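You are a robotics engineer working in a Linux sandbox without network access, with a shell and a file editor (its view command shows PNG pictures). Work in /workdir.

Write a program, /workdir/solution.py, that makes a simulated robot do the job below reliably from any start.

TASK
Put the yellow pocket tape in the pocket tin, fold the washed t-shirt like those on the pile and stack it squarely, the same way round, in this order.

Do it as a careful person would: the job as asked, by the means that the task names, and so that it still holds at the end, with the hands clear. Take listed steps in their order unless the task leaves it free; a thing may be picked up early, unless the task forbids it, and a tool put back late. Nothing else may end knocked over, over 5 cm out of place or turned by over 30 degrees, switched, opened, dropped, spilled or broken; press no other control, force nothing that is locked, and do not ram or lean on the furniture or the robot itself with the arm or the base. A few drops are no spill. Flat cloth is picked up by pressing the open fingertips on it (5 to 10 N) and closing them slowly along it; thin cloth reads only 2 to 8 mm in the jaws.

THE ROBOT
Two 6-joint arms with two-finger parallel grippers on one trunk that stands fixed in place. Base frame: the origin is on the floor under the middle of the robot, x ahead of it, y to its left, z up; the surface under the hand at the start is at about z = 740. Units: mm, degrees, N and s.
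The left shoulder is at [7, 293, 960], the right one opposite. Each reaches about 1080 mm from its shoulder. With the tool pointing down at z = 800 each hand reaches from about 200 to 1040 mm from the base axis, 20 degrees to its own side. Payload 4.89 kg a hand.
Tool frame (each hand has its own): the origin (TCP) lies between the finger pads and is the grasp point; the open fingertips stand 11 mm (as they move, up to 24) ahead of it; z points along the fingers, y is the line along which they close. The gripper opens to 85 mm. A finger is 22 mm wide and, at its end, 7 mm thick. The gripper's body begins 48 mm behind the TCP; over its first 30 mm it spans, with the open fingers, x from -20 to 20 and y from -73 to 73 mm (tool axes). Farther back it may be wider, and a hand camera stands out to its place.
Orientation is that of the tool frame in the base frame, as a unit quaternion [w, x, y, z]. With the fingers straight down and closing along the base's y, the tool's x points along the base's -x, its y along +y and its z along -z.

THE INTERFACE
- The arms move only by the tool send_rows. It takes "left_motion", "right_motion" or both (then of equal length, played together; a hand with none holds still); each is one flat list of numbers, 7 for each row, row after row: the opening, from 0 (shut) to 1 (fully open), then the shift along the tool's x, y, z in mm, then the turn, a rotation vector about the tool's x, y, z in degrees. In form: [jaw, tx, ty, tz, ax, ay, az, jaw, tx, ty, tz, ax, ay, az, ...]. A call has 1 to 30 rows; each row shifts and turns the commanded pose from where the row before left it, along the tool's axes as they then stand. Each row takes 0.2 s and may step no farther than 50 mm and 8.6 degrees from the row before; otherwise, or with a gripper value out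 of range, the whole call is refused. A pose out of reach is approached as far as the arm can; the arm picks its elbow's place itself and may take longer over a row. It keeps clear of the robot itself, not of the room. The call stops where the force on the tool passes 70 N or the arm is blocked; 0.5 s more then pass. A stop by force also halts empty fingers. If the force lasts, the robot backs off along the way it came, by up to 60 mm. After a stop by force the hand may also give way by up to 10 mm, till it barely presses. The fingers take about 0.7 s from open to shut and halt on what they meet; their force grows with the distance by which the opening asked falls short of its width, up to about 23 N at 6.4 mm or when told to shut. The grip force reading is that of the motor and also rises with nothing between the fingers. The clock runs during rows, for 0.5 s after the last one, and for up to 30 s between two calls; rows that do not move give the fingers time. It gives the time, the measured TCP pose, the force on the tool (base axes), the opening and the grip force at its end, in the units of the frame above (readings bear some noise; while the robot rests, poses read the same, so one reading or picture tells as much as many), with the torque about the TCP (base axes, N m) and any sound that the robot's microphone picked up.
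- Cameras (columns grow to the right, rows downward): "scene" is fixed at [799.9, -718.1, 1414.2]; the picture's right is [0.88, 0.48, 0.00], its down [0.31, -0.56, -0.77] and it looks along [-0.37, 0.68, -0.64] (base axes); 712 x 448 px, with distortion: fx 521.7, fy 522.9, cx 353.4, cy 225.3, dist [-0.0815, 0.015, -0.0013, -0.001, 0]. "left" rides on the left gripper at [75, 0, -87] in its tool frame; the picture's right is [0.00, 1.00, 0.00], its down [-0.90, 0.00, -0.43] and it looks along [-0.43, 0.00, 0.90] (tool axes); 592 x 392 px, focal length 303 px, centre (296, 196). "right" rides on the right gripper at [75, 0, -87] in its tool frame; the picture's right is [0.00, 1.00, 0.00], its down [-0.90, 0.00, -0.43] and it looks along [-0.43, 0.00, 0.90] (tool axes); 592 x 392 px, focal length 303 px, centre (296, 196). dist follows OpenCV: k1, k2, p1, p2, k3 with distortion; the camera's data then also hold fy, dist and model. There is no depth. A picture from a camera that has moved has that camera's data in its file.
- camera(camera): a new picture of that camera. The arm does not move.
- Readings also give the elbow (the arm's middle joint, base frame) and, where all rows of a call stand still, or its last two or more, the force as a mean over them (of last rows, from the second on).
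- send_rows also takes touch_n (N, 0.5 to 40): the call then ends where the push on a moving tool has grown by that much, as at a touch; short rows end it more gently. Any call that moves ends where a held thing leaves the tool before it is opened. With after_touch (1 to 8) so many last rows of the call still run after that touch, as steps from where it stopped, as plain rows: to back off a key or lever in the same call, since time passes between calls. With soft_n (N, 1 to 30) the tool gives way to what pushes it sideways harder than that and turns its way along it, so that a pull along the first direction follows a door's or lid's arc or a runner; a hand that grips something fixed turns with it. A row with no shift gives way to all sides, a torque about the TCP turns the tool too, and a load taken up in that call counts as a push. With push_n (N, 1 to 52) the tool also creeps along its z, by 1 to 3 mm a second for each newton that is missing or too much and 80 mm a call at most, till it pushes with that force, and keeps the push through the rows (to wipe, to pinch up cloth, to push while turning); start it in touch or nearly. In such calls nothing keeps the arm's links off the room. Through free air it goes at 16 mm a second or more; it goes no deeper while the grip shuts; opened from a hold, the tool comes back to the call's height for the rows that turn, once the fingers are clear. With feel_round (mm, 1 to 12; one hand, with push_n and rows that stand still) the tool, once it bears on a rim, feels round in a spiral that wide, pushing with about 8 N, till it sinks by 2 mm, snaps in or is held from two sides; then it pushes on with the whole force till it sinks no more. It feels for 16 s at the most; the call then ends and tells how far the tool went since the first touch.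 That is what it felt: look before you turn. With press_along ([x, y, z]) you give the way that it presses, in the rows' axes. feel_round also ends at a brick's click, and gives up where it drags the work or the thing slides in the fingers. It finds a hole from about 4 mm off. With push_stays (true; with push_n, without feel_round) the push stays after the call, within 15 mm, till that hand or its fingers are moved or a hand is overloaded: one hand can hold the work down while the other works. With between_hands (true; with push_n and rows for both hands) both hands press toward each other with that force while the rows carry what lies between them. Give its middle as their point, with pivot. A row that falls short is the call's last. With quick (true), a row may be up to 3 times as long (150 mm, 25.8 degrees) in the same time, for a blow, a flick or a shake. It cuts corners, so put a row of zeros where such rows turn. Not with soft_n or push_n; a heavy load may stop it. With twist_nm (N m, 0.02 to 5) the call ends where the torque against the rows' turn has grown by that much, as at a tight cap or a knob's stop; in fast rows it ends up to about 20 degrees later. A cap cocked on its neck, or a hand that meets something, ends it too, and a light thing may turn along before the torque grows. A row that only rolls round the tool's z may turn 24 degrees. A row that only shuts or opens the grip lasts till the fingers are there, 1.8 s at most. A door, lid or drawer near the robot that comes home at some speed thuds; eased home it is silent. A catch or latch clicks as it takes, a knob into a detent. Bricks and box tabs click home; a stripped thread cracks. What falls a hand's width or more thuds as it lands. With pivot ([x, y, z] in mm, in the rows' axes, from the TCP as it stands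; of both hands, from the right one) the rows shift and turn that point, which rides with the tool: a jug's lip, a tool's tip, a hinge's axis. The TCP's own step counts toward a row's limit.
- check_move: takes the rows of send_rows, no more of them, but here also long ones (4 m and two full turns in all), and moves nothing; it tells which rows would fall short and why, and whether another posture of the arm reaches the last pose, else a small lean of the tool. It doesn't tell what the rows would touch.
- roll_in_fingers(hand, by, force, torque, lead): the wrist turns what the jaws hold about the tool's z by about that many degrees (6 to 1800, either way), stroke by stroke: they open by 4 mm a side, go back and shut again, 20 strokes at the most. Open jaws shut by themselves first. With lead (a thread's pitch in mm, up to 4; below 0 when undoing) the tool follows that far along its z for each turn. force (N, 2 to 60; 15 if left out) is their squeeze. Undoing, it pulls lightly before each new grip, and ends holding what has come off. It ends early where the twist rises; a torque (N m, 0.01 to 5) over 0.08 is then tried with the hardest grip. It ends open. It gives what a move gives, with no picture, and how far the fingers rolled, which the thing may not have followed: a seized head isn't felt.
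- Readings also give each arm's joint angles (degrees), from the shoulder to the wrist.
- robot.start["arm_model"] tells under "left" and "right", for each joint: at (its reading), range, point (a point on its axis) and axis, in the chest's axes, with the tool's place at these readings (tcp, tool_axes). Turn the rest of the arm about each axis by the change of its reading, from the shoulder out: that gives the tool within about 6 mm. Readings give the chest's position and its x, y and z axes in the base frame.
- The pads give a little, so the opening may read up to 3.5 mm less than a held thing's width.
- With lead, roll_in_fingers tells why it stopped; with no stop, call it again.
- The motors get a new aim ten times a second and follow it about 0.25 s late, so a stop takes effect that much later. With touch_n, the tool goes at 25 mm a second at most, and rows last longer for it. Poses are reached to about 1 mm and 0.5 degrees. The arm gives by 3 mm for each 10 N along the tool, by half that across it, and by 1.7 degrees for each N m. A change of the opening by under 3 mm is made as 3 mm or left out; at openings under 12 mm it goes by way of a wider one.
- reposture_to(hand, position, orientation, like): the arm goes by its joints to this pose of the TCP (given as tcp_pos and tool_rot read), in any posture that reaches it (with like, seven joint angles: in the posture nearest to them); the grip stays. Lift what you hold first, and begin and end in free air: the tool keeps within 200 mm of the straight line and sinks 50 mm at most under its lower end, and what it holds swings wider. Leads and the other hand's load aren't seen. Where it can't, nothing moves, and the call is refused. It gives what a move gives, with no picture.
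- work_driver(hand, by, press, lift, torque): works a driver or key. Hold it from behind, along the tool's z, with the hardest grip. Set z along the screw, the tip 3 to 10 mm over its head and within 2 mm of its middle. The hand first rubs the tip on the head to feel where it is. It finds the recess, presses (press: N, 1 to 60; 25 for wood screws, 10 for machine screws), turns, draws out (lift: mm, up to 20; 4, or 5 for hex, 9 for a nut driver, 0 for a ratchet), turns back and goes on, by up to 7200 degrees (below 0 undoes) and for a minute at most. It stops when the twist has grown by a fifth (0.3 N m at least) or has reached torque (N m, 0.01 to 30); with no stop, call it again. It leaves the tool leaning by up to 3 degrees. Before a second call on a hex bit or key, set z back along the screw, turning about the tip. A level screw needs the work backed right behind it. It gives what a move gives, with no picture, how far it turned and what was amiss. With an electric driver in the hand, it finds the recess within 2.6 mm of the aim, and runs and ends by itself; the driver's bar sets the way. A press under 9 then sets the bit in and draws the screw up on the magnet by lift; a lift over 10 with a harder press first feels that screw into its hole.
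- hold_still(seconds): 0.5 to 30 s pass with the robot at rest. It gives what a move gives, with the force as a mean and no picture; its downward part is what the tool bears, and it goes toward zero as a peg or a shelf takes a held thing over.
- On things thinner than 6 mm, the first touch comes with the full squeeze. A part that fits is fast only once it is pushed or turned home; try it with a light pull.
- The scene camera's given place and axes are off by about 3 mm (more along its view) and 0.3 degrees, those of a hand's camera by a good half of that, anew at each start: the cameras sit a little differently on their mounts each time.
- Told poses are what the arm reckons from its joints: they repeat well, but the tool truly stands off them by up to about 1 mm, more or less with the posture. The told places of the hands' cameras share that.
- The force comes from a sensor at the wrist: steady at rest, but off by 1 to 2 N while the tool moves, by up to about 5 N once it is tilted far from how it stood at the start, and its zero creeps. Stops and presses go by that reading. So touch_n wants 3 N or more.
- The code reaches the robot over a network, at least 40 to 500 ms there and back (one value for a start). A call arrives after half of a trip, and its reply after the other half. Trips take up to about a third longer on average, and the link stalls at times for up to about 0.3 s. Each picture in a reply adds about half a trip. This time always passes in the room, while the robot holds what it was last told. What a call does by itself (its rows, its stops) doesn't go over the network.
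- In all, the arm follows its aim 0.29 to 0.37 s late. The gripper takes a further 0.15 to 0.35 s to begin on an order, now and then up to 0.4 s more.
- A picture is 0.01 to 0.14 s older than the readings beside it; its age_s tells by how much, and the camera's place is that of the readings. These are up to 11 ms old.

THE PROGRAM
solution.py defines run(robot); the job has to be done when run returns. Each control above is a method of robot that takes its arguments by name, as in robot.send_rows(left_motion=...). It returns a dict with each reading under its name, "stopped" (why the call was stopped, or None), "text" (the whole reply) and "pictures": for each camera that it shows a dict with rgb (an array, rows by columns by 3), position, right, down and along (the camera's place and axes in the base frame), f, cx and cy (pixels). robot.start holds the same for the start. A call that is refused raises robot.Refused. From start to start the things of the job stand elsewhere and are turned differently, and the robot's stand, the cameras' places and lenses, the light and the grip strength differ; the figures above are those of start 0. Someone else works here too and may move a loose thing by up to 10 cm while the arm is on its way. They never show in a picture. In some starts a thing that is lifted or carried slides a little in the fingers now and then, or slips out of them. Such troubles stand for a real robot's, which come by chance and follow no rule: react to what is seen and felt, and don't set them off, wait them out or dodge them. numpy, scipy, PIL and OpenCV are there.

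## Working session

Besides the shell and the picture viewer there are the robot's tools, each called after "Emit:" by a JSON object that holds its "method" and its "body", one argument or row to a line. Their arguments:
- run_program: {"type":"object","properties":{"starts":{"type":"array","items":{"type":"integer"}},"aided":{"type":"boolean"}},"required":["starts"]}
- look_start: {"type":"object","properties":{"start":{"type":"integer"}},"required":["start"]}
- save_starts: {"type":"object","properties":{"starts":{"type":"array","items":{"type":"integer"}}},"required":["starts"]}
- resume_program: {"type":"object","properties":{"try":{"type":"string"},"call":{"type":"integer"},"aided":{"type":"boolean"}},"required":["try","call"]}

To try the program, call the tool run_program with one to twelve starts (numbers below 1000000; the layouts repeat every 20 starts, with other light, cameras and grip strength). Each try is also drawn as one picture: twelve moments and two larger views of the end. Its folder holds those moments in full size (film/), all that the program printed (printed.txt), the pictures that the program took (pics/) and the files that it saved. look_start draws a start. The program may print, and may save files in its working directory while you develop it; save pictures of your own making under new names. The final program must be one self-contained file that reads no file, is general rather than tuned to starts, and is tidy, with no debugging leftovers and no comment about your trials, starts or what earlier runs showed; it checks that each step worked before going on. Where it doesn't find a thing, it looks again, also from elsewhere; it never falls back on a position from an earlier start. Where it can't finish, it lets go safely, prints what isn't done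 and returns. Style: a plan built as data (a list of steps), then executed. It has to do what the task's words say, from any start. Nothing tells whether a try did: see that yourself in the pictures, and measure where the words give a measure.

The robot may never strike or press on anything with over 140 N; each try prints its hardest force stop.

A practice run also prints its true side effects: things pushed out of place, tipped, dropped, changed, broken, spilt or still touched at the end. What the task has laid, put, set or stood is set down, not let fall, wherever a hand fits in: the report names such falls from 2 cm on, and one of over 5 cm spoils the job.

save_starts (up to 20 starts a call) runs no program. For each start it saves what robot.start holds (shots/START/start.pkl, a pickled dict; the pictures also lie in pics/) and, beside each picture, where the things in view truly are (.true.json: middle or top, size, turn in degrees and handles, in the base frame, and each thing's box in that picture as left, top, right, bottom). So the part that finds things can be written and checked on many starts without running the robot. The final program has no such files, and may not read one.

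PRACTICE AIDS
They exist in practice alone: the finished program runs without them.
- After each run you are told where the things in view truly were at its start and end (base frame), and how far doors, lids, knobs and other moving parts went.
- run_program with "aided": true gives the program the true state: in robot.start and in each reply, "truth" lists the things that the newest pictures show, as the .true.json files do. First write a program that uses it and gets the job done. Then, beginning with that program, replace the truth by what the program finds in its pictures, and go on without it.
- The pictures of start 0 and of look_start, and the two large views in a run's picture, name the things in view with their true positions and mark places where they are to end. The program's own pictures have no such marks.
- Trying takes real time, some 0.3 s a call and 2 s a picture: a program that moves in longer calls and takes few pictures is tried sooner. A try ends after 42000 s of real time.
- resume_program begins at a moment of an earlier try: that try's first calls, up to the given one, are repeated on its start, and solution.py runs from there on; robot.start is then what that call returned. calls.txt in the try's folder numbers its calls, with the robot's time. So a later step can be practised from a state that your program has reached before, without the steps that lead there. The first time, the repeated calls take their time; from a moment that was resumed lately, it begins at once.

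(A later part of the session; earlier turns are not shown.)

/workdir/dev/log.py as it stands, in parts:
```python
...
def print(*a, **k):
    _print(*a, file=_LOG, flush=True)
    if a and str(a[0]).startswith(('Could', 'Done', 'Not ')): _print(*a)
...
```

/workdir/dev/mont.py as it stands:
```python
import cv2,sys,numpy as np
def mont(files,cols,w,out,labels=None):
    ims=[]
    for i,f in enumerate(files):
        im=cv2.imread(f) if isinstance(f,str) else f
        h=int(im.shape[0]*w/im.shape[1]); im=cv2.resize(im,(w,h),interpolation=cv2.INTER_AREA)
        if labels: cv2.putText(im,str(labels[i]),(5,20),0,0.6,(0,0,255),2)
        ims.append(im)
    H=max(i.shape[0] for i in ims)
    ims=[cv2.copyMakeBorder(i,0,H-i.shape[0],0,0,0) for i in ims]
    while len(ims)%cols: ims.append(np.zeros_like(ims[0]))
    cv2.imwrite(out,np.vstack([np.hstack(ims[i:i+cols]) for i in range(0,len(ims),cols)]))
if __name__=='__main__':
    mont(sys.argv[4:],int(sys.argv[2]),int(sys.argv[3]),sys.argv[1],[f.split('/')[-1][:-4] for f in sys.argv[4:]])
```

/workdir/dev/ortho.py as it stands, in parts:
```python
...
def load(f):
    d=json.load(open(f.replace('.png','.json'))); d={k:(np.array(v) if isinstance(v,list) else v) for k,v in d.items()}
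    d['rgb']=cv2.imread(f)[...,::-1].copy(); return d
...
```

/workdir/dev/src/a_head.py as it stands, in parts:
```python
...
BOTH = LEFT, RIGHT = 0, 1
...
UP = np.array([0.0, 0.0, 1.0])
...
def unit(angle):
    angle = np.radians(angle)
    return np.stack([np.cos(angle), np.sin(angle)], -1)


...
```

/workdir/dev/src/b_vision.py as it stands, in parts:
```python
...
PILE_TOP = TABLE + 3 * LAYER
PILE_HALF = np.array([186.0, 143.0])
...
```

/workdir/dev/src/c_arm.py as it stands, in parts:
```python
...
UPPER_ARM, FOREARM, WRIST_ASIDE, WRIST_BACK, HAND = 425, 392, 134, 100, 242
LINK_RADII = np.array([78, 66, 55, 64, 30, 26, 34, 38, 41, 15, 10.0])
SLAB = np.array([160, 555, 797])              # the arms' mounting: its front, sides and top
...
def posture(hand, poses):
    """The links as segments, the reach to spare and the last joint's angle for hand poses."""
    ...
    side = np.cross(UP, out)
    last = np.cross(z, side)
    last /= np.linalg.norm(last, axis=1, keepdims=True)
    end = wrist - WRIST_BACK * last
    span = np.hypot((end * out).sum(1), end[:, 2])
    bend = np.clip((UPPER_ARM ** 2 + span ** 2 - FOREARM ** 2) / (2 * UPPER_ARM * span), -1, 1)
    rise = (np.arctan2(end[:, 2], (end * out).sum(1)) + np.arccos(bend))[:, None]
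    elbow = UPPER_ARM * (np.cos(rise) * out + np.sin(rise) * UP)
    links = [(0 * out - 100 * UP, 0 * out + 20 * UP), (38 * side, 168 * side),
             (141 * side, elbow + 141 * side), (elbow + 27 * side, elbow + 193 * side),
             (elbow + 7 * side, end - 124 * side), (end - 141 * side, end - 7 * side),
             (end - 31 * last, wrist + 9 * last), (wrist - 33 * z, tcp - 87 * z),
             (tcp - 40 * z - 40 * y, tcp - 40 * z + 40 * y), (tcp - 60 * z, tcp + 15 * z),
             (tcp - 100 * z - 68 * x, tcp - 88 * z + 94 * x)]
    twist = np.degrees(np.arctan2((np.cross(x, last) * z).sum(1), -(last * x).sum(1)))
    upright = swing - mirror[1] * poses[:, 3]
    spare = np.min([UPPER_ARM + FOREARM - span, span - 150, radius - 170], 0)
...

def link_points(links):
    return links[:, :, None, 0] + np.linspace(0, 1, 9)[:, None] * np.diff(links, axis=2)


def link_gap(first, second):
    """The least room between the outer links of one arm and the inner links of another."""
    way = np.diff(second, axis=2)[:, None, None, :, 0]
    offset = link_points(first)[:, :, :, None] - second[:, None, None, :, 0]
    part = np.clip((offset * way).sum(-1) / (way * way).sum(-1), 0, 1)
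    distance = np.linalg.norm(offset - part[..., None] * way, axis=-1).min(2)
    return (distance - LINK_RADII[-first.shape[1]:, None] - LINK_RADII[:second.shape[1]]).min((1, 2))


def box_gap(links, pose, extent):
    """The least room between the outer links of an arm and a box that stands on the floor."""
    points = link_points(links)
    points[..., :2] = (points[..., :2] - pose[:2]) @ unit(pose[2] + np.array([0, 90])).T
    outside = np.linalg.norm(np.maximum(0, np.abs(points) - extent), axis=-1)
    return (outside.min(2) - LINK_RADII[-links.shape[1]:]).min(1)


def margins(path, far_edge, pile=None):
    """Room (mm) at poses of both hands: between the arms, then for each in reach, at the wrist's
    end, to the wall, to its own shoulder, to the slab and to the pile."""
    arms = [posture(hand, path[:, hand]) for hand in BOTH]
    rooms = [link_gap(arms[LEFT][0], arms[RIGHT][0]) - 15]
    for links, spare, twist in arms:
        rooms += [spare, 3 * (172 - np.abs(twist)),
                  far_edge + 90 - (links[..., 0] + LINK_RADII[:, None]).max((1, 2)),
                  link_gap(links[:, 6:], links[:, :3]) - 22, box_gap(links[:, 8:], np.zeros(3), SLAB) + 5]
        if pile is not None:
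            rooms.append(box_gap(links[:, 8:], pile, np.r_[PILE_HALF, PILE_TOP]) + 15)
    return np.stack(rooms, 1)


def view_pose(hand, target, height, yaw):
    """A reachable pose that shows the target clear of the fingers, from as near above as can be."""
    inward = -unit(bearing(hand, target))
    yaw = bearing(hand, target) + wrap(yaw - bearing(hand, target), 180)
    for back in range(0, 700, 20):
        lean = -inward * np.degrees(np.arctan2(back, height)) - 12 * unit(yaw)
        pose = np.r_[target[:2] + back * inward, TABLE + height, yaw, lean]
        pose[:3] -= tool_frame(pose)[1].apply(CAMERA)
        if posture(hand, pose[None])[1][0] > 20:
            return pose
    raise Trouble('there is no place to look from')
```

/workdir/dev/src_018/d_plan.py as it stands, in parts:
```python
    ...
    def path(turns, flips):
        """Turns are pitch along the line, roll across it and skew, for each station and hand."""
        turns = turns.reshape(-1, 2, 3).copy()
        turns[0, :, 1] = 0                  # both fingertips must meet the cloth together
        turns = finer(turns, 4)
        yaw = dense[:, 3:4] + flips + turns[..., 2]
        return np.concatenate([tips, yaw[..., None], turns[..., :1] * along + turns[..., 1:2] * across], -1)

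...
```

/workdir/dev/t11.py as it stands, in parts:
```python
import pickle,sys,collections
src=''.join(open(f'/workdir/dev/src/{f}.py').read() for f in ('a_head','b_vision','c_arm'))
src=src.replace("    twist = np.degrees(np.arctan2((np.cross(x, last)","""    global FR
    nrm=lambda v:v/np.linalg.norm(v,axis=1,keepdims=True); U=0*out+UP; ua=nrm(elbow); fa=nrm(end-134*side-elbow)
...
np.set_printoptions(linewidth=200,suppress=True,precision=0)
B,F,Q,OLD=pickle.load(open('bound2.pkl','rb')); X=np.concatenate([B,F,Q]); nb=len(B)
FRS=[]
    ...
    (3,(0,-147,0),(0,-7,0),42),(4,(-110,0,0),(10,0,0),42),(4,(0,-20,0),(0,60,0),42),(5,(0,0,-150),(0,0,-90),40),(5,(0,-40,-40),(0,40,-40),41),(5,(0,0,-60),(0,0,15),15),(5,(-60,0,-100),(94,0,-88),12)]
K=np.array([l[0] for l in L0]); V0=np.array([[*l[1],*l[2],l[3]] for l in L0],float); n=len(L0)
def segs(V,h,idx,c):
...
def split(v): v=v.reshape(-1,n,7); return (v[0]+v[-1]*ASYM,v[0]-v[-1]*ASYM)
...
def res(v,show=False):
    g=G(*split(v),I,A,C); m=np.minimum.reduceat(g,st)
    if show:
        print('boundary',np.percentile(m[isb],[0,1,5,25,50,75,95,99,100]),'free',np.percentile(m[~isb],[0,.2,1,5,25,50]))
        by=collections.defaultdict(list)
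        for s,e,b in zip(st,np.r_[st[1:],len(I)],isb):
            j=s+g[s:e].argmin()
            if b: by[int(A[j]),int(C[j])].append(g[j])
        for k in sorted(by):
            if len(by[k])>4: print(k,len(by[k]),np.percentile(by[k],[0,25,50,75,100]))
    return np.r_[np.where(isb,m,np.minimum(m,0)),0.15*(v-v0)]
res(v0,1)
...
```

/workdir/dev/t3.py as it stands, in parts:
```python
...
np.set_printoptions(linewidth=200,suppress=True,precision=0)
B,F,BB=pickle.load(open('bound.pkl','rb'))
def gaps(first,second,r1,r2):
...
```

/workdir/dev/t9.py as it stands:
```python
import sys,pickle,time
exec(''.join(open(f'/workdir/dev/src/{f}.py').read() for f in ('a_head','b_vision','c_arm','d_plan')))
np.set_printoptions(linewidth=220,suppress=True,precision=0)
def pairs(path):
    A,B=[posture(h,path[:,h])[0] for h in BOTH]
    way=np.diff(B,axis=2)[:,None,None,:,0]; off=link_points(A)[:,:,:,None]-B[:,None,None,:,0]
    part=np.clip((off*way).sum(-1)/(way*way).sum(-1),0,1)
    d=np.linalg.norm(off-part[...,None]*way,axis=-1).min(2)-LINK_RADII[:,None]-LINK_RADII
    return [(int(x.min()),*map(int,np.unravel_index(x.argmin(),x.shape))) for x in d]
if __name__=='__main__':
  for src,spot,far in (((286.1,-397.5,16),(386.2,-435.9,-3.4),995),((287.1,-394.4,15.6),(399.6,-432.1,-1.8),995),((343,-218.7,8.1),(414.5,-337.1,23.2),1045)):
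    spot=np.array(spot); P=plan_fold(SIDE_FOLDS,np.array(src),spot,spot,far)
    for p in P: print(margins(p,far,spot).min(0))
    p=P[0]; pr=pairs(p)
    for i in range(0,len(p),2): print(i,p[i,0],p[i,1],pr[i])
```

View /workdir/dev/a.png

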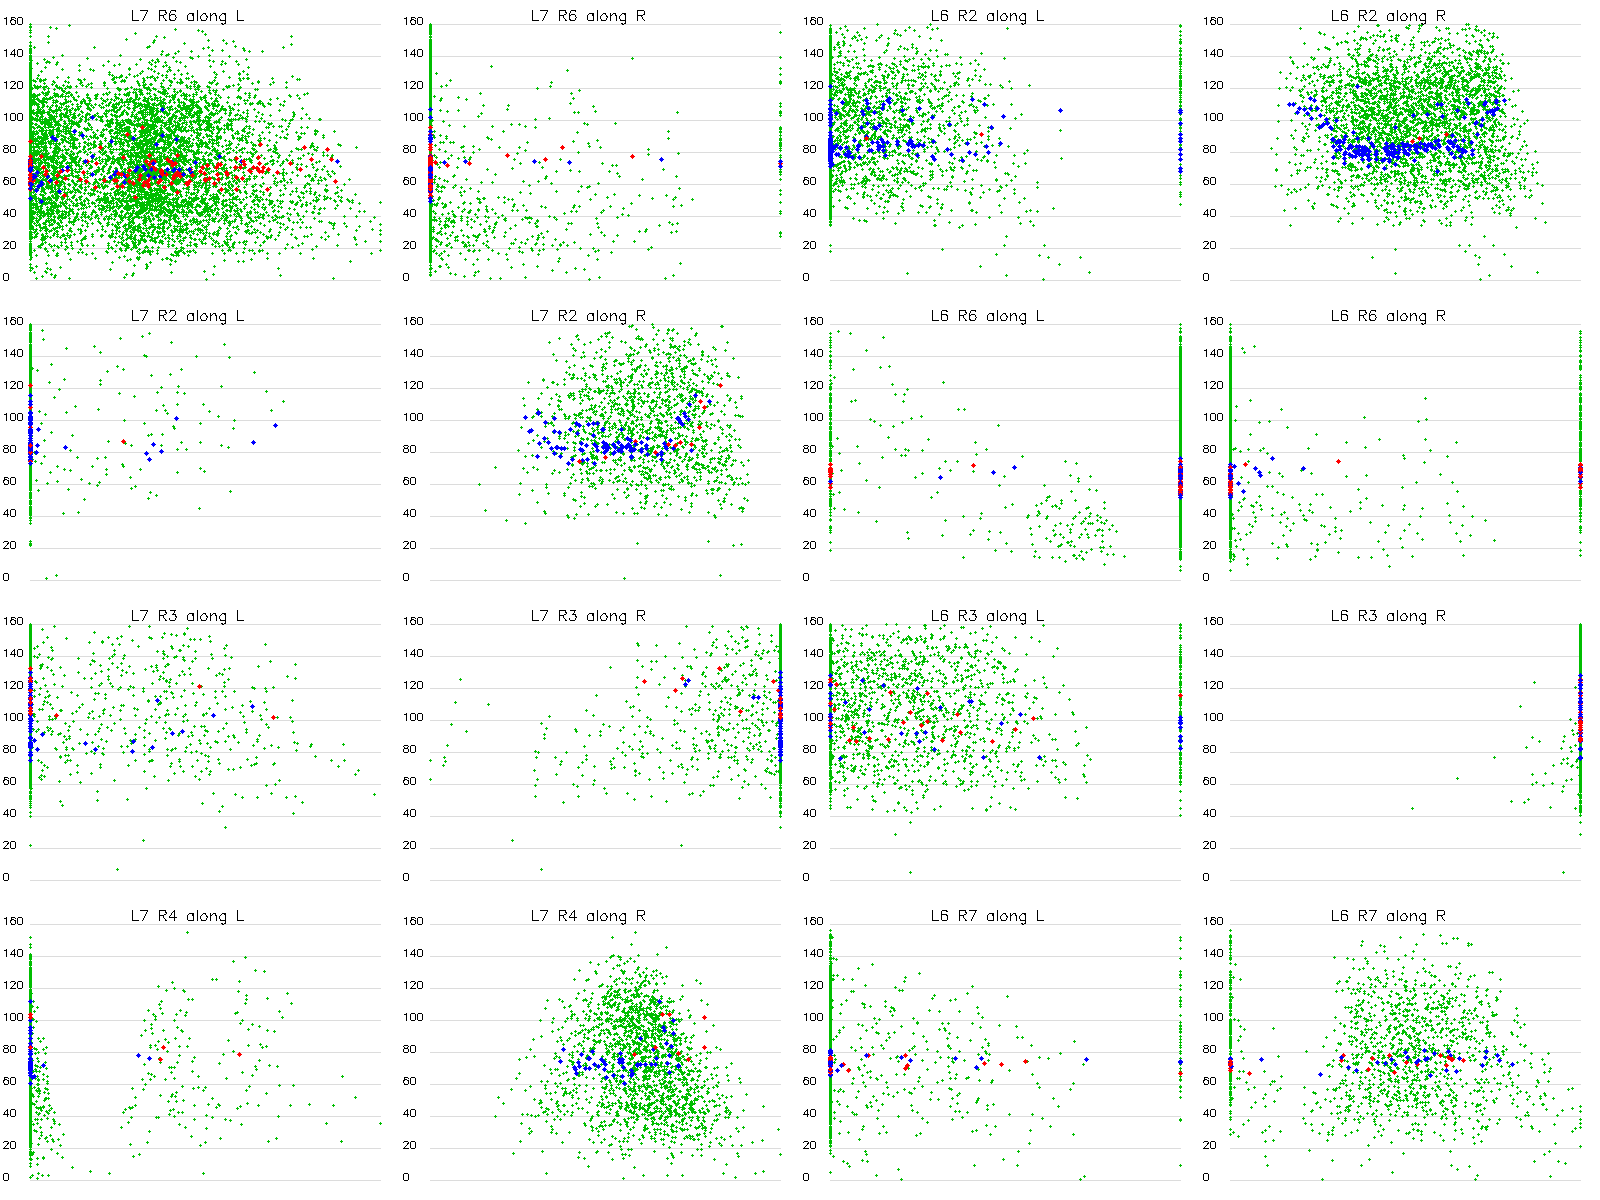

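```bash
cd /workdir/dev; python - <<'E'
s=open('t11.py').read()
s=s.replace("X=np.concatenate([B,F,Q])","X=np.concatenate([B,Q])")
i=s.index("L0=["); j=s.index("K=np.array")
s=s[:i]+'''L0=[(0,(0,0,-100),(0,0,20),70),(1,(0,38,0),(0,158,0),62),(1,(0,138,0),(425,138,0),45),(2,(0,27,0),(0,170,0),62),(2,(10,7,0),(390,7,0),36),
    (3,(0,-160,0),(0,-7,0),38),(4,(-120,0,0),(10,0,0),38),(4,(0,-30,0),(0,60,0),38),(5,(0,0,-150),(0,0,-90),38),(5,(0,-40,-40),(0,40,-40),41),(5,(0,0,-60),(0,0,15),15),(5,(-60,0,-100),(94,0,-88),12),
    (1,(0,138,0),(110,138,0),68),(1,(330,138,0),(425,138,0),68),(2,(310,7,0),(392,7,0),58),(2,(0,7,0),(80,7,0),58)]
'''+s[j:]
s=s.replace("0.15*(v-v0)","0.3*(v-v0)").replace("np.where(isb,m,np.minimum(m,0))","np.where(isb,m*np.where(m>0,1.5,1),np.minimum(m,0))")
open('t11.py','w').write(s)
E
time (OMP_NUM_THREADS=1 python t11.py 0 > o0.txt & OMP_NUM_THREADS=1 python t11.py 1 > o1.txt; wait); cat o0.txt; grep bound o1.txt; tail -n 34 o1.txt
```

```text
24000 1833
boundary [-48. -21. -14.  -6.   0.   6.  18.  26.  33.] free [17. 20. 24. 33. 44. 50.]
(6, 1) 7 [-6.  1.  6. 11. 13.]
(6, 2) 72 [-13.  -1.   2.   3.   8.]
(6, 3) 60 [-13.   5.  11.  16.  29.]
(6, 4) 18 [-13.  -7.  -4.  -1.  20.]
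(6, 6) 152 [-21.  -8.  -4.  -2.   6.]
(6, 7) 35 [-10.  -2.   2.   5.  12.]
(6, 8) 15 [-6.  0.  3.  5.  9.]
(6, 9) 19 [-9. -6. -2.  9. 20.]
(6, 11) 8 [-16.  -5.   0.   6.   9.]
(6, 12) 121 [-27. -12.  -6.   2.  17.]
(6, 13) 69 [-24.  -6.   2.  13.  33.]
(6, 14) 20 [-24. -11.  -4.  -1.   9.]
(7, 1) 10 [-2. -1.  3.  7. 10.]
(7, 2) 33 [-8.  0.  2.  4.  7.]
(7, 3) 51 [-7.  5. 15. 21. 28.]
(7, 4) 27 [-11.  -2.   1.   2.   9.]
(7, 6) 121 [-16.  -4.  -1.   2.  10.]
(7, 7) 9 [-9. -5.  0.  3.  5.]
(7, 12) 25 [-22. -12.  -8.   3.  10.]
(7, 13) 56 [-22.  -7.   4.  14.  27.]
(7, 14) 17 [-16.  -9.  -2.   6.  11.]
(8, 6) 26 [-9.  2.  4.  6. 17.]
(9, 1) 27 [-11.  -1.   8.  11.  15.]
(9, 3) 20 [-24.  -6.  -2.   4.  29.]
(9, 6) 12 [-22.  -9.  -5.   4.  27.]
(9, 12) 29 [-16.  -6.  -2.   6.  22.]
(9, 13) 6 [-16. -12.  -4.  -1.   9.]
(11, 1) 10 [-4.  0.  2.  7. 12.]
(11, 3) 27 [-21. -11.  -1.  10.  29.]
(11, 6) 16 [-13.  -6.   2.   5.  14.]
(11, 8) 5 [-22. -21. -12.  -9.   0.]
(11, 9) 6 [-40. -20.  -5.   3.   8.]
(11, 11) 6 [-14.  -7.  -3.   2.   5.]
(11, 12) 21 [-18.  -3.   0.   4.  12.]
(11, 13) 34 [-17.  -6.   3.  10.  26.]
(14, 6) 45 [-4.  7. 10. 12. 19.]
boundary [-27. -13.  -8.  -3.  -1.   2.   5.   8.  20.] free [ 8. 10. 13. 25. 40. 49.]
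(4, 6) 7 [-12.  -6.   1.   3.   7.]
(5, 2) 24 [-6. -2.  0.  1.  3.]
(5, 13) 21 [-7. -4. -0.  1.  3.]
(6, 2) 102 [-9. -3. -1.  2.  7.]
(6, 3) 5 [-8. -7. -7.  2.  2.]
(6, 4) 12 [-10.  -4.  -2.   1.   4.]
(6, 6) 77 [-17.  -4.  -1.   2.   6.]
(6, 7) 41 [-6. -1.  1.  3. 10.]
(6, 8) 14 [-7. -2. -1.  0.  2.]
(6, 9) 19 [-13.  -9.  -6.   7.  10.]
(6, 11) 10 [-12.  -5.   0.   3.   7.]
(6, 12) 69 [-12.  -3.  -1.   1.   6.]
(6, 13) 65 [-12.  -3.  -1.   1.   8.]
(7, 2) 62 [-10.  -3.  -1.   1.   3.]
(7, 3) 10 [-8. -3. -2.  1.  3.]
(7, 4) 41 [-12.  -2.  -1.   1.   5.]
(7, 6) 200 [-16.  -5.  -2.   2.  13.]
(7, 7) 11 [-10.  -4.   1.   3.   4.]
(7, 12) 27 [-11.  -2.  -1.   1.   3.]
(7, 13) 99 [-12.  -3.  -1.   2.   5.]
(7, 14) 6 [-7. -5.  0.  4.  5.]
(8, 1) 18 [-9. -3. -1.  0.  2.]
(8, 4) 6 [-5. -1.  0.  2.  5.]
(8, 6) 8 [-16.  -7.  -2.   6.   7.]
(8, 12) 13 [-8. -3. -2. -1.  5.]
(8, 13) 7 [-4. -2.  0.  3.  4.]
(9, 1) 14 [-8. -4. -0.  1.  8.]
(9, 3) 9 [-11.  -8.  -2.   0.  20.]
(9, 6) 7 [-19.  -7.   2.   6.   9.]
(9, 12) 14 [-9. -5. -1.  3.  7.]
(9, 13) 12 [-13.  -6.  -2.  -0.   2.]
(11, 1) 17 [-7. -3. -1.  2.  5.]
(11, 3) 20 [-9. -4.  0.  2.  7.]
(11, 6) 30 [-12.  -4.  -1.   3.  14.]
(11, 11) 5 [-10.  -6.  -1.  -1.  -0.]
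(11, 12) 17 [-6. -2.  1.  2.  7.]
(11, 13) 45 [-13.  -3.  -1.   2.   9.]
(14, 5) 7 [-8. -0.  1.  2.  3.]
(14, 6) 52 [-10.  -3.  -1.   1.   7.]
[[[  -2.   -0. -100.    6.   -1.   22.   80.]
  [ -19.   60.    8.   -6.  137.   -1.   80.]
  [  -0.  139.    6.  424.  138.   -9.   45.]
  [   8.   30.  -21.   -9.  173.  -10.   67.]
  [  10.  -15.    3.  383.  -11.    4.   57.]
  [  -1. -160.   -1.   -5.   -0.    1.   38.]
  [-127.    4.    3.    6.   -0.    3.   35.]
  [  -1.  -31.    2.    2.   68.    2.   37.]
  [ -17.   21. -147.    3.  -61.  -77.   16.]
  [  -5.  -46.  -23.    3.   54.  -56.   27.]
  [  -0.   -0.  -60.    6.   16.   12.    9.]
  [ -41.   -4. -106.   78.    0.  -99.   19.]
  [  46.  144.   -2.   68.  134.    8.   78.]
  [ 373.  124.   22.  392.  160.   -1.   84.]
  [ 347.   23.    1.  411.    5.    2.   51.]
  [   0.    7.    0.   83.    2.    2.   54.]]]
boundary [-48. -21. -14.  -6.   0.   6.  18.  26.  33.] free [17. 20. 24. 33. 44. 50.]
boundary [-18. -12.  -8.  -3.  -1.   1.   5.   7.  15.] free [ 8.  8. 12. 25. 39. 49.]
(14, 6) 42 [-11.  -3.  -1.   2.   7.]
[[[  -1.   -0. -100.    3.   -2.   31.   72.]
  [ -16.   62.    1.   24.  156.    4.   75.]
  [   0.  140.    6.  425.  140.   -9.   43.]
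  [   1.   29.  -11.   -3.  174.   -9.   59.]
  [  10.   -4.   -5.  390.   -5.   -2.   47.]
  [ -12. -159.  -10.  -10.   -5.    6.   32.]
  [-128.    7.    1.    5.   -2.    4.   35.]
  [  -1.  -31.    2.    1.   67.   -0.   37.]
  [  -5.   -9. -123.  -25.    3. -100.   22.]
  [  18.  -36.  -34.   10.   47.  -55.   34.]
  [   0.   -0.  -60.    1.   -0.   14.   13.]
  [ -36.   -8.  -92.   74.   16. -107.   17.]
  [   6.  150.   -0.  115.  135.    8.   76.]
  [ 349.  125.   11.  410.  151.    0.   69.]
  [ 309.    2.    2.  401.    6.   -1.   50.]
  [  -0.    7.    0.   80.    4.    3.   56.]]

 [[   1.    1.   -0.   -3.    2.  -11.   -2.]
  [  16.  -24.   -0.  -24.   14.   -0.   -1.]
  [  -0.   -1.   -3.    1.   -0.    5.    5.]
  [  -2.   -1.   13.   11.    2.    2.   -5.]
  [  -0.   11.   -5.   -0.    8.   -2.   -5.]
  [  10.   -1.    9.   18.  -16.    0.   11.]
  [  -3.   -4.   -4.   -3.   -1.   -5.    9.]
  [  -2.    3.   -3.   -2.   13.   -2.    8.]
  [   7.  -28.   27.   -8.   -2.  -13.    9.]
  [ -20.  -11.   -7.   -8.    3.    3.    2.]
  [  -0.    0.   -0.    1.   -0.   -1.   -2.]
  [  -3.   -2.   10.    9.  -16.    9.    4.]
  [  17.   -1.   10.   -5.    4.   -8.   15.]
  [ -20.   12.  -12.   19.  -11.    3.   -7.]
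  [   6.   -1.    6.    9.   -3.    2.    8.]
  [   0.    0.   -0.   -0.    3.   -3.    4.]]]
real	2m32.909s
user	2m50.165s
sys	0m0.778s
```

```bash
cd /workdir/dev; cat > t14.py <<'E'
import pickle,re,collections,glob
src=''.join(open(f'/workdir/dev/src/{f}.py').read() for f in ('a_head','b_vision','c_arm'))
i=src.index("    links = [(0 * out"); j=src.index("    twist = np.degrees")
src=src[:i]+'''    p = PAR
    knuckle = end - WRIST_ASIDE * side
    links = [(0 * out - 100 * UP, 0 * out + 20 * UP), (p[0] * side, p[1] * side + p[2]/425 * elbow),
             (p[3] * side, elbow + p[3] * side), (elbow + p[4] * side, p[5]/425*elbow + p[6] * side),
             (elbow + p[7] * side, knuckle + p[7] * side), (knuckle + p[8]/392 * (elbow - knuckle) + p[9]*side, knuckle + p[10]*side),
             (knuckle + p[11]*side, end + p[12] * side),
             (end + p[13] * last, wrist + p[14] * last), (wrist + p[15] * z, tcp + p[16] * z),
             (tcp + p[17] * z - p[18] * y, tcp + p[17] * z + p[18] * y), (tcp - 60 * z, tcp + 15 * z),
             (tcp - 100 * z + p[19] * x, tcp + p[20] * z + p[21] * x)]
'''+src[j:]
exec(src)
np.set_printoptions(linewidth=200,suppress=True,precision=0)
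B,F,Q,OLD=pickle.load(open('bound2.pkl','rb'))
def gaps(A,B):
    dot=lambda a,b:(a*b).sum(-1)
    p,q,r,s=A[:,:,None,0],A[:,:,None,1],B[:,None,:,0],B[:,None,:,1]
    d1,d2,w=q-p,s-r,p-r; a,e,f,c,b=dot(d1,d1),dot(d2,d2),dot(d2,w),dot(d1,w),dot(d1,d2)
    u=np.clip((b*f-c*e)/np.maximum(a*e-b*b,1e-9),0,1); t=np.clip((b*u+f)/e,0,1); u=np.clip((b*t-c)/a,0,1)
    return np.linalg.norm(w+u[...,None]*d1-t[...,None]*d2,axis=-1)-LINK_RADII[-A.shape[1]:,None]-LINK_RADII[:B.shape[1]]
P0=np.array([60,140,50,139,30,385,150,0,50,10,0,-25,0,-27,6,-31,-87,-40,40,-50,-95,85.]); R0=np.array([80,78,45,80,44,52,38,35,37,36,15,15.])
def res(v,show=False):
    global PAR,LINK_RADII
    PAR=v[:22]; LINK_RADII=v[22:]
    G=gaps(posture(0,B[:,0])[0],posture(1,B[:,1])[0]).reshape(len(B),-1); gb=G.min(1); j=G.argmin(1)
    if show:
        print('boundary',np.percentile(gb,[0,5,25,50,75,95,99,100]))
        for k in np.unique(j):
            if (j==k).sum()>8: print(k//12,k%12,(j==k).sum(),np.percentile(gb[j==k],[0,25,50,75,100]))
    return np.r_[gb*np.where(gb>0,2,1),0.5*(v-np.r_[P0,R0])]
r=least_squares(res,np.r_[P0,R0],x_scale=10,jac=lambda v:np.array([(res(v+.3*e)-r0)/.3 for r0 in [res(v)] for e in np.eye(len(v))]).T,max_nfev=25); print(r.x[:22],r.x[22:]); res(r.x,1)
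for P in ([[260,-339,831,-157,-3,-5],[504,-256,844,24,-2,5]],[[260,-345,831,-157,-3,-6],[503,-251,836,23,-1,5]],[[263,-506,1127,-182,20,-31],[522,-524,1127,-2,14,-18]],[[683,-33,890,8,3,0],[920,-12,891,8,12,1]],[[678,-24,894,8,3,0],[919,-13,891,8,12,1]]):
    P=np.array([P],float); print(gaps(posture(0,P[:,0])[0],posture(1,P[:,1])[0]).min())
BB=pickle.load(open('bound.pkl','rb'))[2]; out=[]
for P,h in BB:
    L=posture(h,P[None,h])[0]; out.append((gaps(L[:,7:],L[:,:2]).min(),gaps(L[:,7:],L[:,2:3]).min()+LINK_RADII[0]-LINK_RADII[2],box_gap(L[:,9:],np.zeros(3),SLAB)[0]))
print(np.array(out).T)
E
time OMP_NUM_THREADS=1 python t14.py
```

```text
[135. 140.  48. 138.  24. 394. 162.  -7.  45.  -4.   4. -25.   0. -22.   3. -31. -87. -55.  47. -41. -99.  74.] [85. 82. 47. 84. 50. 68. 38. 39. 39. 35. 25. 21.]
boundary [-35. -11.  -5.  -2.   1.   4.   8.  16.]
5 7 64 [-15.  -5.  -1.   1.   7.]
7 1 73 [-12.  -5.  -2.   0.   4.]
7 2 130 [-11.  -4.  -1.   0.   6.]
7 3 88 [-14.  -4.  -2.   0.   7.]
7 4 10 [-6. -2. -2.  1.  3.]
7 7 101 [-17.  -6.  -2.   1.   8.]
7 8 57 [-8. -3.  1.  3.  9.]
7 9 19 [-18. -10.  -7.   4.   9.]
7 11 9 [-11.  -2.  -1.   2.  10.]
8 1 30 [-7. -3. -1.  0.  4.]
8 2 59 [-11.  -3.  -1.   1.   5.]
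8 3 114 [-13.  -4.  -2.   0.   6.]
8 4 43 [-13.  -4.  -1.   0.   5.]
8 7 191 [-19.  -6.  -3.  -0.   8.]
8 8 14 [-10.  -5.   1.   2.   4.]
9 1 53 [-17.  -7.  -2.   2.  10.]
9 3 28 [-18.  -8.  -3.   2.  16.]
9 7 13 [-21. -14.  -7.  -0.  15.]
11 1 33 [-7. -3. -0.  2.  5.]
11 3 66 [-16.  -5.  -2.   1.   5.]
11 7 22 [-10.  -5.  -0.   2.   8.]
16.45761606903028
8.364267540099519
5.685770597976649
5.839304186498616
12.364572992664911
[[298. 131. 321.   1.   0. 310. 304.   5. 237.  -2. -10. -12.  -6. 248. 170.   5.   0.  -5.   1. 139.  -2.   2.   6.   6.   1.   1.   3.   4.   3.   5.   6. 351. 121. 114.   8.  -4.   5.   5.   6.
    3. 216.   4. 183.   8.   3.   6. 381.   1. 369.   1.   6.  -0.   4.   5.   7.   4.   0. 220.   1.  12.   2.  -1.   5.   6.   9.   7.   1.   4.  -4. 349.   7. 326. 355. 589. 317.]
 [266. 151. 271.  36.  36. 267. 265.  41. 234.  32.  26.  24.  31. 239. 186.  38.  35.  30.  36. 161.  32.  36.  39.  39.  35.  35.  38.  38.  36.  42.  39. 281. 147. 142.  41.  31.  41.  40.  41.
   38. 222.  38. 199.  41.  37.  40. 285.  35. 285.  35.  39.  36.  38.  40.  40.  39.  34. 222.  37.  44.  37.  36.  38.  39.  41.  40.  37.  39.  30. 281.  40. 272. 285. 285. 273.]
 [ 13. -16. -13. 125. 132.   4.  13.  71.  -6.  55. 101.  85.  78.  -9. -10.  99.  34.  63.  63.  -8.  88.  34.  61.  97.  72.  82.  81.  90.  88.  70.  95.  -9.  -4.  -9.  92.  81.  74.  66.  86.
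   70. -12.  53. -14.  97. 117. 104. -15. 104. -15.  77.  85.  84.  80.  61.  89.  71.  79.  -9.  50.  90.  78.  81.  96.  17.  84.  94.  87.  68.  84.  -9.  92. -15.  -4. -10.  21.]]
real	1m16.345s
user	0m38.546s
sys	0m8.885s
```

```bash
cd /workdir/dev; cp -r src src_020; python - <<'E'
s=open('src/c_arm.py').read()
s=s.replace("LINK_RADII = np.array([78, 66, 55, 64, 30, 26, 34, 38, 41, 15, 10.0])","LINK_RADII = np.array([85, 82, 47, 84, 50, 68, 38, 39, 39, 35, 22, 21.0])")
i=s.index("    links = [(0 * out"); j=s.index("    twist = np.degrees")
s=s[:i]+'''    knuckle = end - WRIST_ASIDE * side
    links = [(0 * out - 100 * UP, 0 * out + 20 * UP), (135 * side, 0.11 * elbow + 140 * side),
             (138 * side, elbow + 138 * side), (0.93 * elbow + 162 * side, elbow + 24 * side),
             (elbow - 7 * side, knuckle - 7 * side), (0.11 * elbow + 0.89 * knuckle, knuckle),
             (knuckle - 25 * side, end), (end - 22 * last, wrist), (wrist - 31 * z, tcp - 87 * z),
             (tcp - 55 * z - 47 * y, tcp - 55 * z + 47 * y), (tcp - 60 * z, tcp),
             (tcp - 100 * z - 41 * x, tcp - 100 * z + 74 * x)]
'''+s[j:]
i=s.index("def link_points"); j=s.index("def view_pose")
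s=s[:i]+'''def link_gap(first, second):
    """The least room between the outer links of one arm and the inner links of another."""
    dot = functools.partial(np.einsum, '...k,...k')
    one, two = np.diff(first, axis=2), np.diff(second, axis=2).swapaxes(1, 2)
    offset = first[:, :, None, 0] - second[:, None, :, 0]
    both, on_one, on_two = dot(one, two), dot(one, offset), dot(two, offset)
    long_one, long_two = dot(one, one), dot(two, two)
    s = np.clip((both * on_two - on_one * long_two) / (long_one * long_two - both ** 2 + 1), 0, 1)
    t = np.clip((both * s + on_two) / long_two, 0, 1)
    s = np.clip((both * t - on_one) / long_one, 0, 1)
    offset += s[..., None] * one - t[..., None] * two
    radii = LINK_RADII[-first.shape[1]:, None] + LINK_RADII[:second.shape[1]]
    return (np.sqrt(dot(offset, offset)) - radii).min((1, 2))


def box_gap(links, pose, extent):
    """The least room between the outer links of an arm and a box that stands on the floor."""
    points = links[:, :, None, 0] + np.linspace(0, 1, 5)[:, None] * np.diff(links, axis=2)
    points[..., :2] = (points[..., :2] - pose[:2]) @ unit(pose[2] + np.array([0, 90])).T
    outside = np.linalg.norm(np.maximum(0, np.abs(points) - extent), axis=-1)
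    return (outside.min(2) - LINK_RADII[-links.shape[1]:]).min(1)


def margins(path, far_edge, pile=None):
    """Room (mm) at poses of both hands: between the arms, then for each in reach, at the wrist's
    end, to the wall, to its own shoulder, to the slab and to the pile."""
    arms = [posture(hand, path[:, hand]) for hand in BOTH]
    rooms = [link_gap(arms[LEFT][0], arms[RIGHT][0]) - 12]
    for links, spare, twist in arms:
        rooms += [spare, 3 * (172 - np.abs(twist)),
                  far_edge + 90 - (links[..., 0] + LINK_RADII[:, None]).max((1, 2)),
                  link_gap(links[:, 7:], links[:, :3]) - 12, box_gap(links[:, 9:], np.zeros(3), SLAB) + 5]
        if pile is not None:
            rooms.append(box_gap(links[:, 9:], pile, np.r_[PILE_HALF, PILE_TOP]) + 15)
    return np.stack(rooms, 1)


'''+s[j:]
open('src/c_arm.py','w').write(s)
s=open('t9.py').read()
i=s.index("    way=np.diff"); j=s.index("    return [(int")
s=s[:i]+'''    dot=lambda a,b:(a*b).sum(-1)
    p,q,r,s=A[:,:,None,0],A[:,:,None,1],B[:,None,:,0],B[:,None,:,1]
    d1,d2,w=q-p,s-r,p-r; a,e,f,c,b=dot(d1,d1),dot(d2,d2),dot(d2,w),dot(d1,w),dot(d1,d2)
    u=np.clip((b*f-c*e)/np.maximum(a*e-b*b,1e-9),0,1); t=np.clip((b*u+f)/e,0,1); u=np.clip((b*t-c)/a,0,1)
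    d=np.linalg.norm(w+u[...,None]*d1-t[...,None]*d2,axis=-1)-LINK_RADII[:,None]-LINK_RADII
'''+s[j:]
open('t9.py','w').write(s)
E
cat > t15.py <<'E'
exec(open('t9.py').read().split("if __name__")[0])
B,F,Q,OLD=pickle.load(open('bound2.pkl','rb')); print(np.percentile(margins(B,2000)[:,0],[0,5,25,50,75,95,99,100]))
E
OMP_NUM_THREADS=1 python t15.py; time OMP_NUM_THREADS=1 python t9.py
```

```text
[-46. -23. -17. -14. -11.  -8.  -3.   8.]
[ 20.  25. 136. 386. 272.  83.  35.  24. 421. 172. 174. 289.  35.]
[ 15.  25. 303. 391. 272.  86.  35.  24. 399. 166. 203. 305.  35.]
[  4.  24. 307. 409. 272.  83.  35.  25. 420. 177. 161. 286.  35.]
[-34.  11. 120. 380. 272.  85.  35.  21. 429. 152. 214. 315.  35.]
0 [ 603. -169.  744. -164.   -2.   -1.] [853. -98. 744.  16.   0.   0.] (41, 8, 4)
2 [ 617. -217.  994. -165.    9.  -15.] [ 867. -146.  994.   16.   12.    5.] (36, 8, 7)
4 [ 631. -265. 1243. -165.   20.  -30.] [ 881. -194. 1243.   16.   24.   10.] (35, 9, 7)
6 [ 437. -307. 1273. -174.    8.  -29.] [ 695. -278. 1273.    6.   18.    3.] (45, 8, 7)
8 [ 246. -347. 1303. -183.   -3.  -26.] [ 506. -363. 1303.   -3.   11.   -2.] (43, 8, 7)
10 [ 247. -460. 1178. -183.   -6.  -34.] [ 507. -476. 1184.   -3.    7.   -4.] (56, 7, 3)
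12 [ 248. -573. 1054. -183.   -9.  -41.] [ 507. -588. 1066.   -3.    2.   -5.] (41, 7, 2)
14 [ 249. -545. 1035. -183.  -11.  -34.] [ 509. -561. 1047.   -3.   -1.    1.] (40, 7, 2)
16 [ 251. -518. 1016. -183.  -13.  -27.] [ 511. -533. 1028.   -3.   -4.    8.] (38, 7, 2)
18 [ 247. -453.  925. -183.  -10.  -16.] [ 507. -468.  931.   -3.   -2.    3.] (40, 7, 2)
20 [ 244. -387.  834. -183.   -7.   -5.] [ 503. -403.  834.   -3.   -0.   -1.] (32, 8, 7)
22 [ 246. -353.  826. -183.   -5.   -2.] [ 505. -368.  826.   -3.    1.   -1.] (35, 8, 7)
24 [ 248. -318.  818. -183.   -3.    1.] [ 507. -334.  818.   -3.    2.   -1.] (37, 5, 7)
[ 23.  25. 134. 382. 272.  92.  35.  23. 422. 168. 189. 302.  35.]
[ 24.  25. 133. 381. 273.  92.  35.  25. 406. 165. 200. 310.  35.]
[ 14.  24. 305. 402. 272.  92.  35.  25. 422. 170. 185. 299.  35.]
[-105.   30.  313.  373.  272.   95.   35.   25.  421.  150.   44.  318.   35.]
0 [ 606. -168.  744. -164.   -2.   -1.] [856. -98. 744.  16.   0.   0.] (42, 8, 4)
2 [ 619. -216.  994. -164.    9.  -14.] [ 870. -147.  994.   16.   12.    6.] (37, 8, 7)
4 [ 633. -265. 1243. -164.   20.  -27.] [ 883. -195. 1243.   16.   24.   12.] (34, 9, 7)
6 [ 444. -306. 1273. -173.   11.  -27.] [ 702. -275. 1273.    7.   17.    1.] (48, 8, 7)
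8 [ 257. -348. 1303. -182.    2.  -25.] [ 517. -356. 1303.   -2.    7.   -7.] (37, 9, 4)
10 [ 261. -460. 1178. -182.   -1.  -33.] [ 521. -468. 1184.   -2.    5.   -6.] (43, 7, 3)
12 [ 265. -573. 1054. -182.   -4.  -41.] [ 525. -581. 1066.   -2.    2.   -5.] (36, 7, 2)
14 [ 266. -545. 1035. -182.   -5.  -34.] [ 526. -554. 1047.   -2.    0.   -2.] (37, 7, 2)
16 [ 267. -518. 1016. -182.   -6.  -26.] [ 527. -526. 1028.   -2.   -2.    2.] (37, 7, 2)
18 [ 261. -453.  925. -182.   -6.  -15.] [ 521. -461.  931.   -2.   -1.    0.] (39, 7, 2)
20 [ 256. -388.  834. -182.   -6.   -4.] [ 516. -396.  834.   -2.   -0.   -1.] (35, 8, 7)
22 [ 257. -353.  826. -182.   -4.   -2.] [ 517. -361.  826.   -2.    0.   -0.] (40, 5, 7)
24 [ 258. -319.  818. -182.   -2.    0.] [ 518. -327.  818.   -2.    0.   -0.] (43, 5, 7)
[ 21.  21. 249. 425. 272.  73.  35.  24. 365. 167. 164. 268.  35.]
[ 18.  25. 105. 325. 272.  70.  35.  17. 364. 165. 150. 253.  34.]
[-31.   2. 233. 386. 272.  71.  35.  23. 422. 165. 166. 289.  35.]
[-34.  -0.  65. 365. 272.  70.  34.  20. 426. 165. 174. 278.  35.]
0 [689. -36. 744.   8.  18.   3.] [946.   0. 744.   8.  19.   3.] (41, 11, 7)
2 [696. -86. 994.  -5.  38.   6.] [953. -49. 994.   8.  28.  16.] (33, 11, 7)
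4 [ 703. -135. 1243.  -18.   58.    9.] [ 960.  -99. 1243.    8.   37.   29.] (36, 7, 3)
6 [ 475. -228. 1273.    3.   28.   -2.] [ 726. -158. 1273.   16.   17.   23.] (55, 11, 7)
8 [ 250. -321. 1303.   23.    3.  -22.] [ 489. -218. 1303.   23.   -1.   13.] (37, 11, 3)
10 [ 301. -421. 1178.   23.    9.  -26.] [ 540. -319. 1184.   23.    4.   17.] (38, 7, 3)
12 [ 352. -522. 1054.   23.   15.  -30.] [ 591. -419. 1066.   23.   10.   22.] (37, 7, 2)
14 [ 341. -496. 1035.   23.   12.  -24.] [ 580. -394. 1047.   23.    4.   21.] (37, 7, 2)
16 [ 330. -471. 1016.   23.    9.  -18.] [ 569. -369. 1028.   23.   -2.   20.] (36, 8, 4)
18 [ 298. -414.  925.   23.    6.  -14.] [ 537. -312.  931.   23.    1.   16.] (45, 7, 2)
20 [ 265. -357.  834.   24.    4.  -11.] [ 504. -255.  834.   23.    5.   12.] (34, 11, 0)
22 [ 252. -326.  826.   24.    2.  -11.] [ 491. -223.  826.   23.    3.    8.] (33, 8, 7)
24 [ 238. -294.  818.   24.   -0.  -11.] [ 477. -192.  818.   23.    1.    4.] (33, 5, 7)
real	0m10.946s
user	0m6.762s
sys	0m0.965s
```

```bash
cd /workdir/dev; cat pk3.py; OMP_NUM_THREADS=1 python pk3.py 020; cat x6.py | cut -c1-260
```

```text
"""packet views from stack.pkl"""
import sys,glob,pickle,os,numpy as np,cv2
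sys.path.insert(0,'/workdir/dev')
from mont import mont
unit=lambda a:np.array([np.cos(np.radians(a)),np.sin(np.radians(a))])
def ortho(c,pose,z,label,res=1.5,s0=-230,s1=220,w=195):
    S,T=np.meshgrid(np.arange(s1,s0,-res),np.arange(w,-w,-res),indexing='ij')
    P=np.array(pose[:2])+S[...,None]*unit(pose[2])+T[...,None]*unit(pose[2]+90)
    r=(np.concatenate([P,np.full(S.shape+(1,),z)],-1)-c['position'])@np.array([c['right'],c['down'],c['along']]).T
    uv=np.float32(r[...,:2]/r[...,2:]*c['f']+[c['cx']-.5,c['cy']-.5])
    im=cv2.remap(np.array(c['rgb'])[...,::-1].copy(),uv[...,0],uv[...,1],cv2.INTER_CUBIC)
    px=lambda s,t:(int(round((w-t)/res)),int(round((s1-s)/res)))
    cv2.rectangle(im,px(-186,-143),px(186,143),(0,255,0),1); cv2.putText(im,label,(3,14),0,0.5,(255,255,255),1)
    return im
if __name__=='__main__':
    cells=[]
    for f in sorted(sum((glob.glob(f'/workdir/runs/{r}*/stack.pkl') for r in sys.argv[1:]),[]),key=lambda f:int(f.split('start')[-1].split('/')[0])%20):
        d=pickle.load(open(f,'rb')); n=int(f.split('start')[-1].split('/')[0])
        a=ortho(d['top'],d['pose'],812,f"{n} L{n%20} {d['label']}")
        b=np.zeros((300,186,3),np.uint8)
        if 'side' in d: b=cv2.resize(cv2.rotate(np.array(d['side']['rgb'])[110:370,110:530,::-1],cv2.ROTATE_90_CLOCKWISE),(186,300),interpolation=cv2.INTER_AREA)
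        cells.append(np.hstack([a,b]))
    mont(cells,3,cells[0].shape[1],'/workdir/dev/a.png')
def option_c(sf=330, t=137, r=137, inset=35):
    dL, dR = 150 - t + 9, 148 - r
    first = Fold(430, [(sf, 0, 2, -90, 0), (sf, 0, 405, -90, 0)], [(695, 0, 380, -90, 10), (sf + 25, 0, 35, -90, 10), (sf + 5, 0, 12, -90, 10)], [(1, 35, 0), (2, 35, 1.5), (4, 25, 0)])
    a, b = sf + inset, 633
    mid = (a + b) / 2; m = mid - 700 + 181
    second = Fold(b - a, [(mid, t, 4, 0, 0), (mid, t - 100, 530 - dL, 0, 0)],
        [(m, n, z, 0, 0) for n, z in ((48 + 2 * dR, 530 - dL), (-204 + dR, 272 - dL - dR), (-144 + dR, 265 - dL - dR), (111 - dL, 24), (136 - dL, 18))], [(1, 40, 0), (2, 35, 1.5), (4, 25, 0), (6, 25, 0)])
    area = mirrored([(sf - 3, 249), (395, 296), (530, 381), (660, 249), (700, 78)])
    thing = Thing('half-folded shirt', 'cloth', mirrored([(sf + 2, 249), (412, 249), (395, 296), (530, 381), (650, 249), (670, 143), (700, 78), (681, 0)]), 6, range(-180, 180, 3), 28)
    return first, second, thing, area, np.arange(-120, 121, 8)
DEV_PICS = 1
V = (START // 20 - 50) % 12
KW = {0: dict(r=125), 7: dict(inset=18), 8: dict(inset=75), 10: dict(r=149)}.get(V, {})
FIRST_FOLD, SECOND_FOLD, MIDWAY, MIDWAY_AREA, MIDWAY_HEADINGS = option_c(**KW)
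OFF = np.zeros((7, 2, 3))
if V == 1: OFF[3:5, LEFT, 2] = 30
if V == 2: OFF[3:5, LEFT, 2] = -30
if V == 3: OFF[2:5, LEFT, 1] = 35
if V == 4: OFF[2:5, LEFT, 1] = -35
if V == 5: OFF[3:5, :, 0] = -32
if V == 6: OFF[3:5, :, 0] = 45
if V == 9: SECOND_FOLD = SECOND_FOLD._replace(moves=[(1, 40, 0), (2, 35, 1.5), (6, 48, 0)])
if V == 11: OFF[3, :, 1:] = 45, 35; OFF[4, :, 1:] = 40, 5; OFF[5, :, 1:] = -60, 10
print('VARIANT', V, KW)
def wide(job):
    global PINCH_OPENING, PINCH_FORCE
    PINCH_OPENING, PINCH_FORCE = .7, 8
def check(job):
    middle = placed(job.strip, [(515, 0)])[0]
    views = job.hands.look({RIGHT: middle}, 560, job.strip[2]) + job.hands.look({RIGHT: middle}, 560, job.strip[2] + 90)
    pose = refine(views, MIDWAY, job.strip); print('   HALF planned', job.strip, 'seen', pose); cloth()
    if pose is not None: job.strip = pose
def onto(job):
    paths = plan_fold(job.strip, job.pile, SECOND_FOLD, job.floor, job.edges.far)
    off = OFF.copy(); off[..., :2] = placed((0, 0, job.pile[2]), OFF.reshape(-1, 3)).reshape(7, 2, 2)
    for p in paths: p[..., :3] += finer(off, 4)
    job.fold(paths, SECOND_FOLD); job.look_of_pile = STACK
def fix(job):
    h = job.hands; c = job.pile
    def at(a, l, z, yaw=0): return np.r_[placed(c, [(a, l)])[0], z, c[2] + yaw, 0, 0]
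    kind = V % 4; print('FIX', kind)
    if kind == 0:      # press
        h.jaws[RIGHT] = 0.15; h.travel({RIGHT: at(-158, -120, 880, -90)}); h.move(RIGHT, at(-158, -120, 808, -90), step=8); h.move(RIGHT, at(-158, -120, 880, -90), step=15)
    if kind == 1:      # tuck from the side
        h.jaws[RIGHT] = 0.3; h.travel({RIGHT: at(-150, -215, 880, -90)}); h.move(RIGHT, at(-150, -215, 802, -90), step=20); h.move(RIGHT, at(-150, -148, 802, -90), step=10); h.move(RIGHT, at(-150, -200, 802, -90), at(-150, -200, 880, -90), step=20)
    if kind == 2:      # stroke toward the near end
        h.jaws[RIGHT] = 0.3; h.travel({RIGHT: at(-90, -110, 880)}); h.move(RIGHT, at(-90, -110, 816), step=10); h.move(RIGHT, at(-200, -110, 816), step=10); h.move(RIGHT, at(-200, -110, 880), step=20)
    if kind == 3:      # pinch the corner and lift it a little
        h.jaws[RIGHT] = 0.5; h.travel({RIGHT: at(-150, -115, 880, 0)}); h.move(RIGHT, at(-150, -115, 812, 0), step=10)
        h.grip([RIGHT], [.5] * 3 + [.375, .25, .125, 0, 0], push_n=5)
        h.move(RIGHT, at(-165, -120, 860), at(-172, -122, 830), step=10); h.grip([RIGHT], [.4]); h.move(RIGHT, at(-172, -122, 890), step=20)
PLAN[3] = ('check', check)
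PLAN[5] = ('onto', onto)
PLAN.insert(4, ('wide', wide))
PLAN[7:] = [('park', Job.finish), ('views', sideviews), ('fix', fix), ('views', sideviews)]
```

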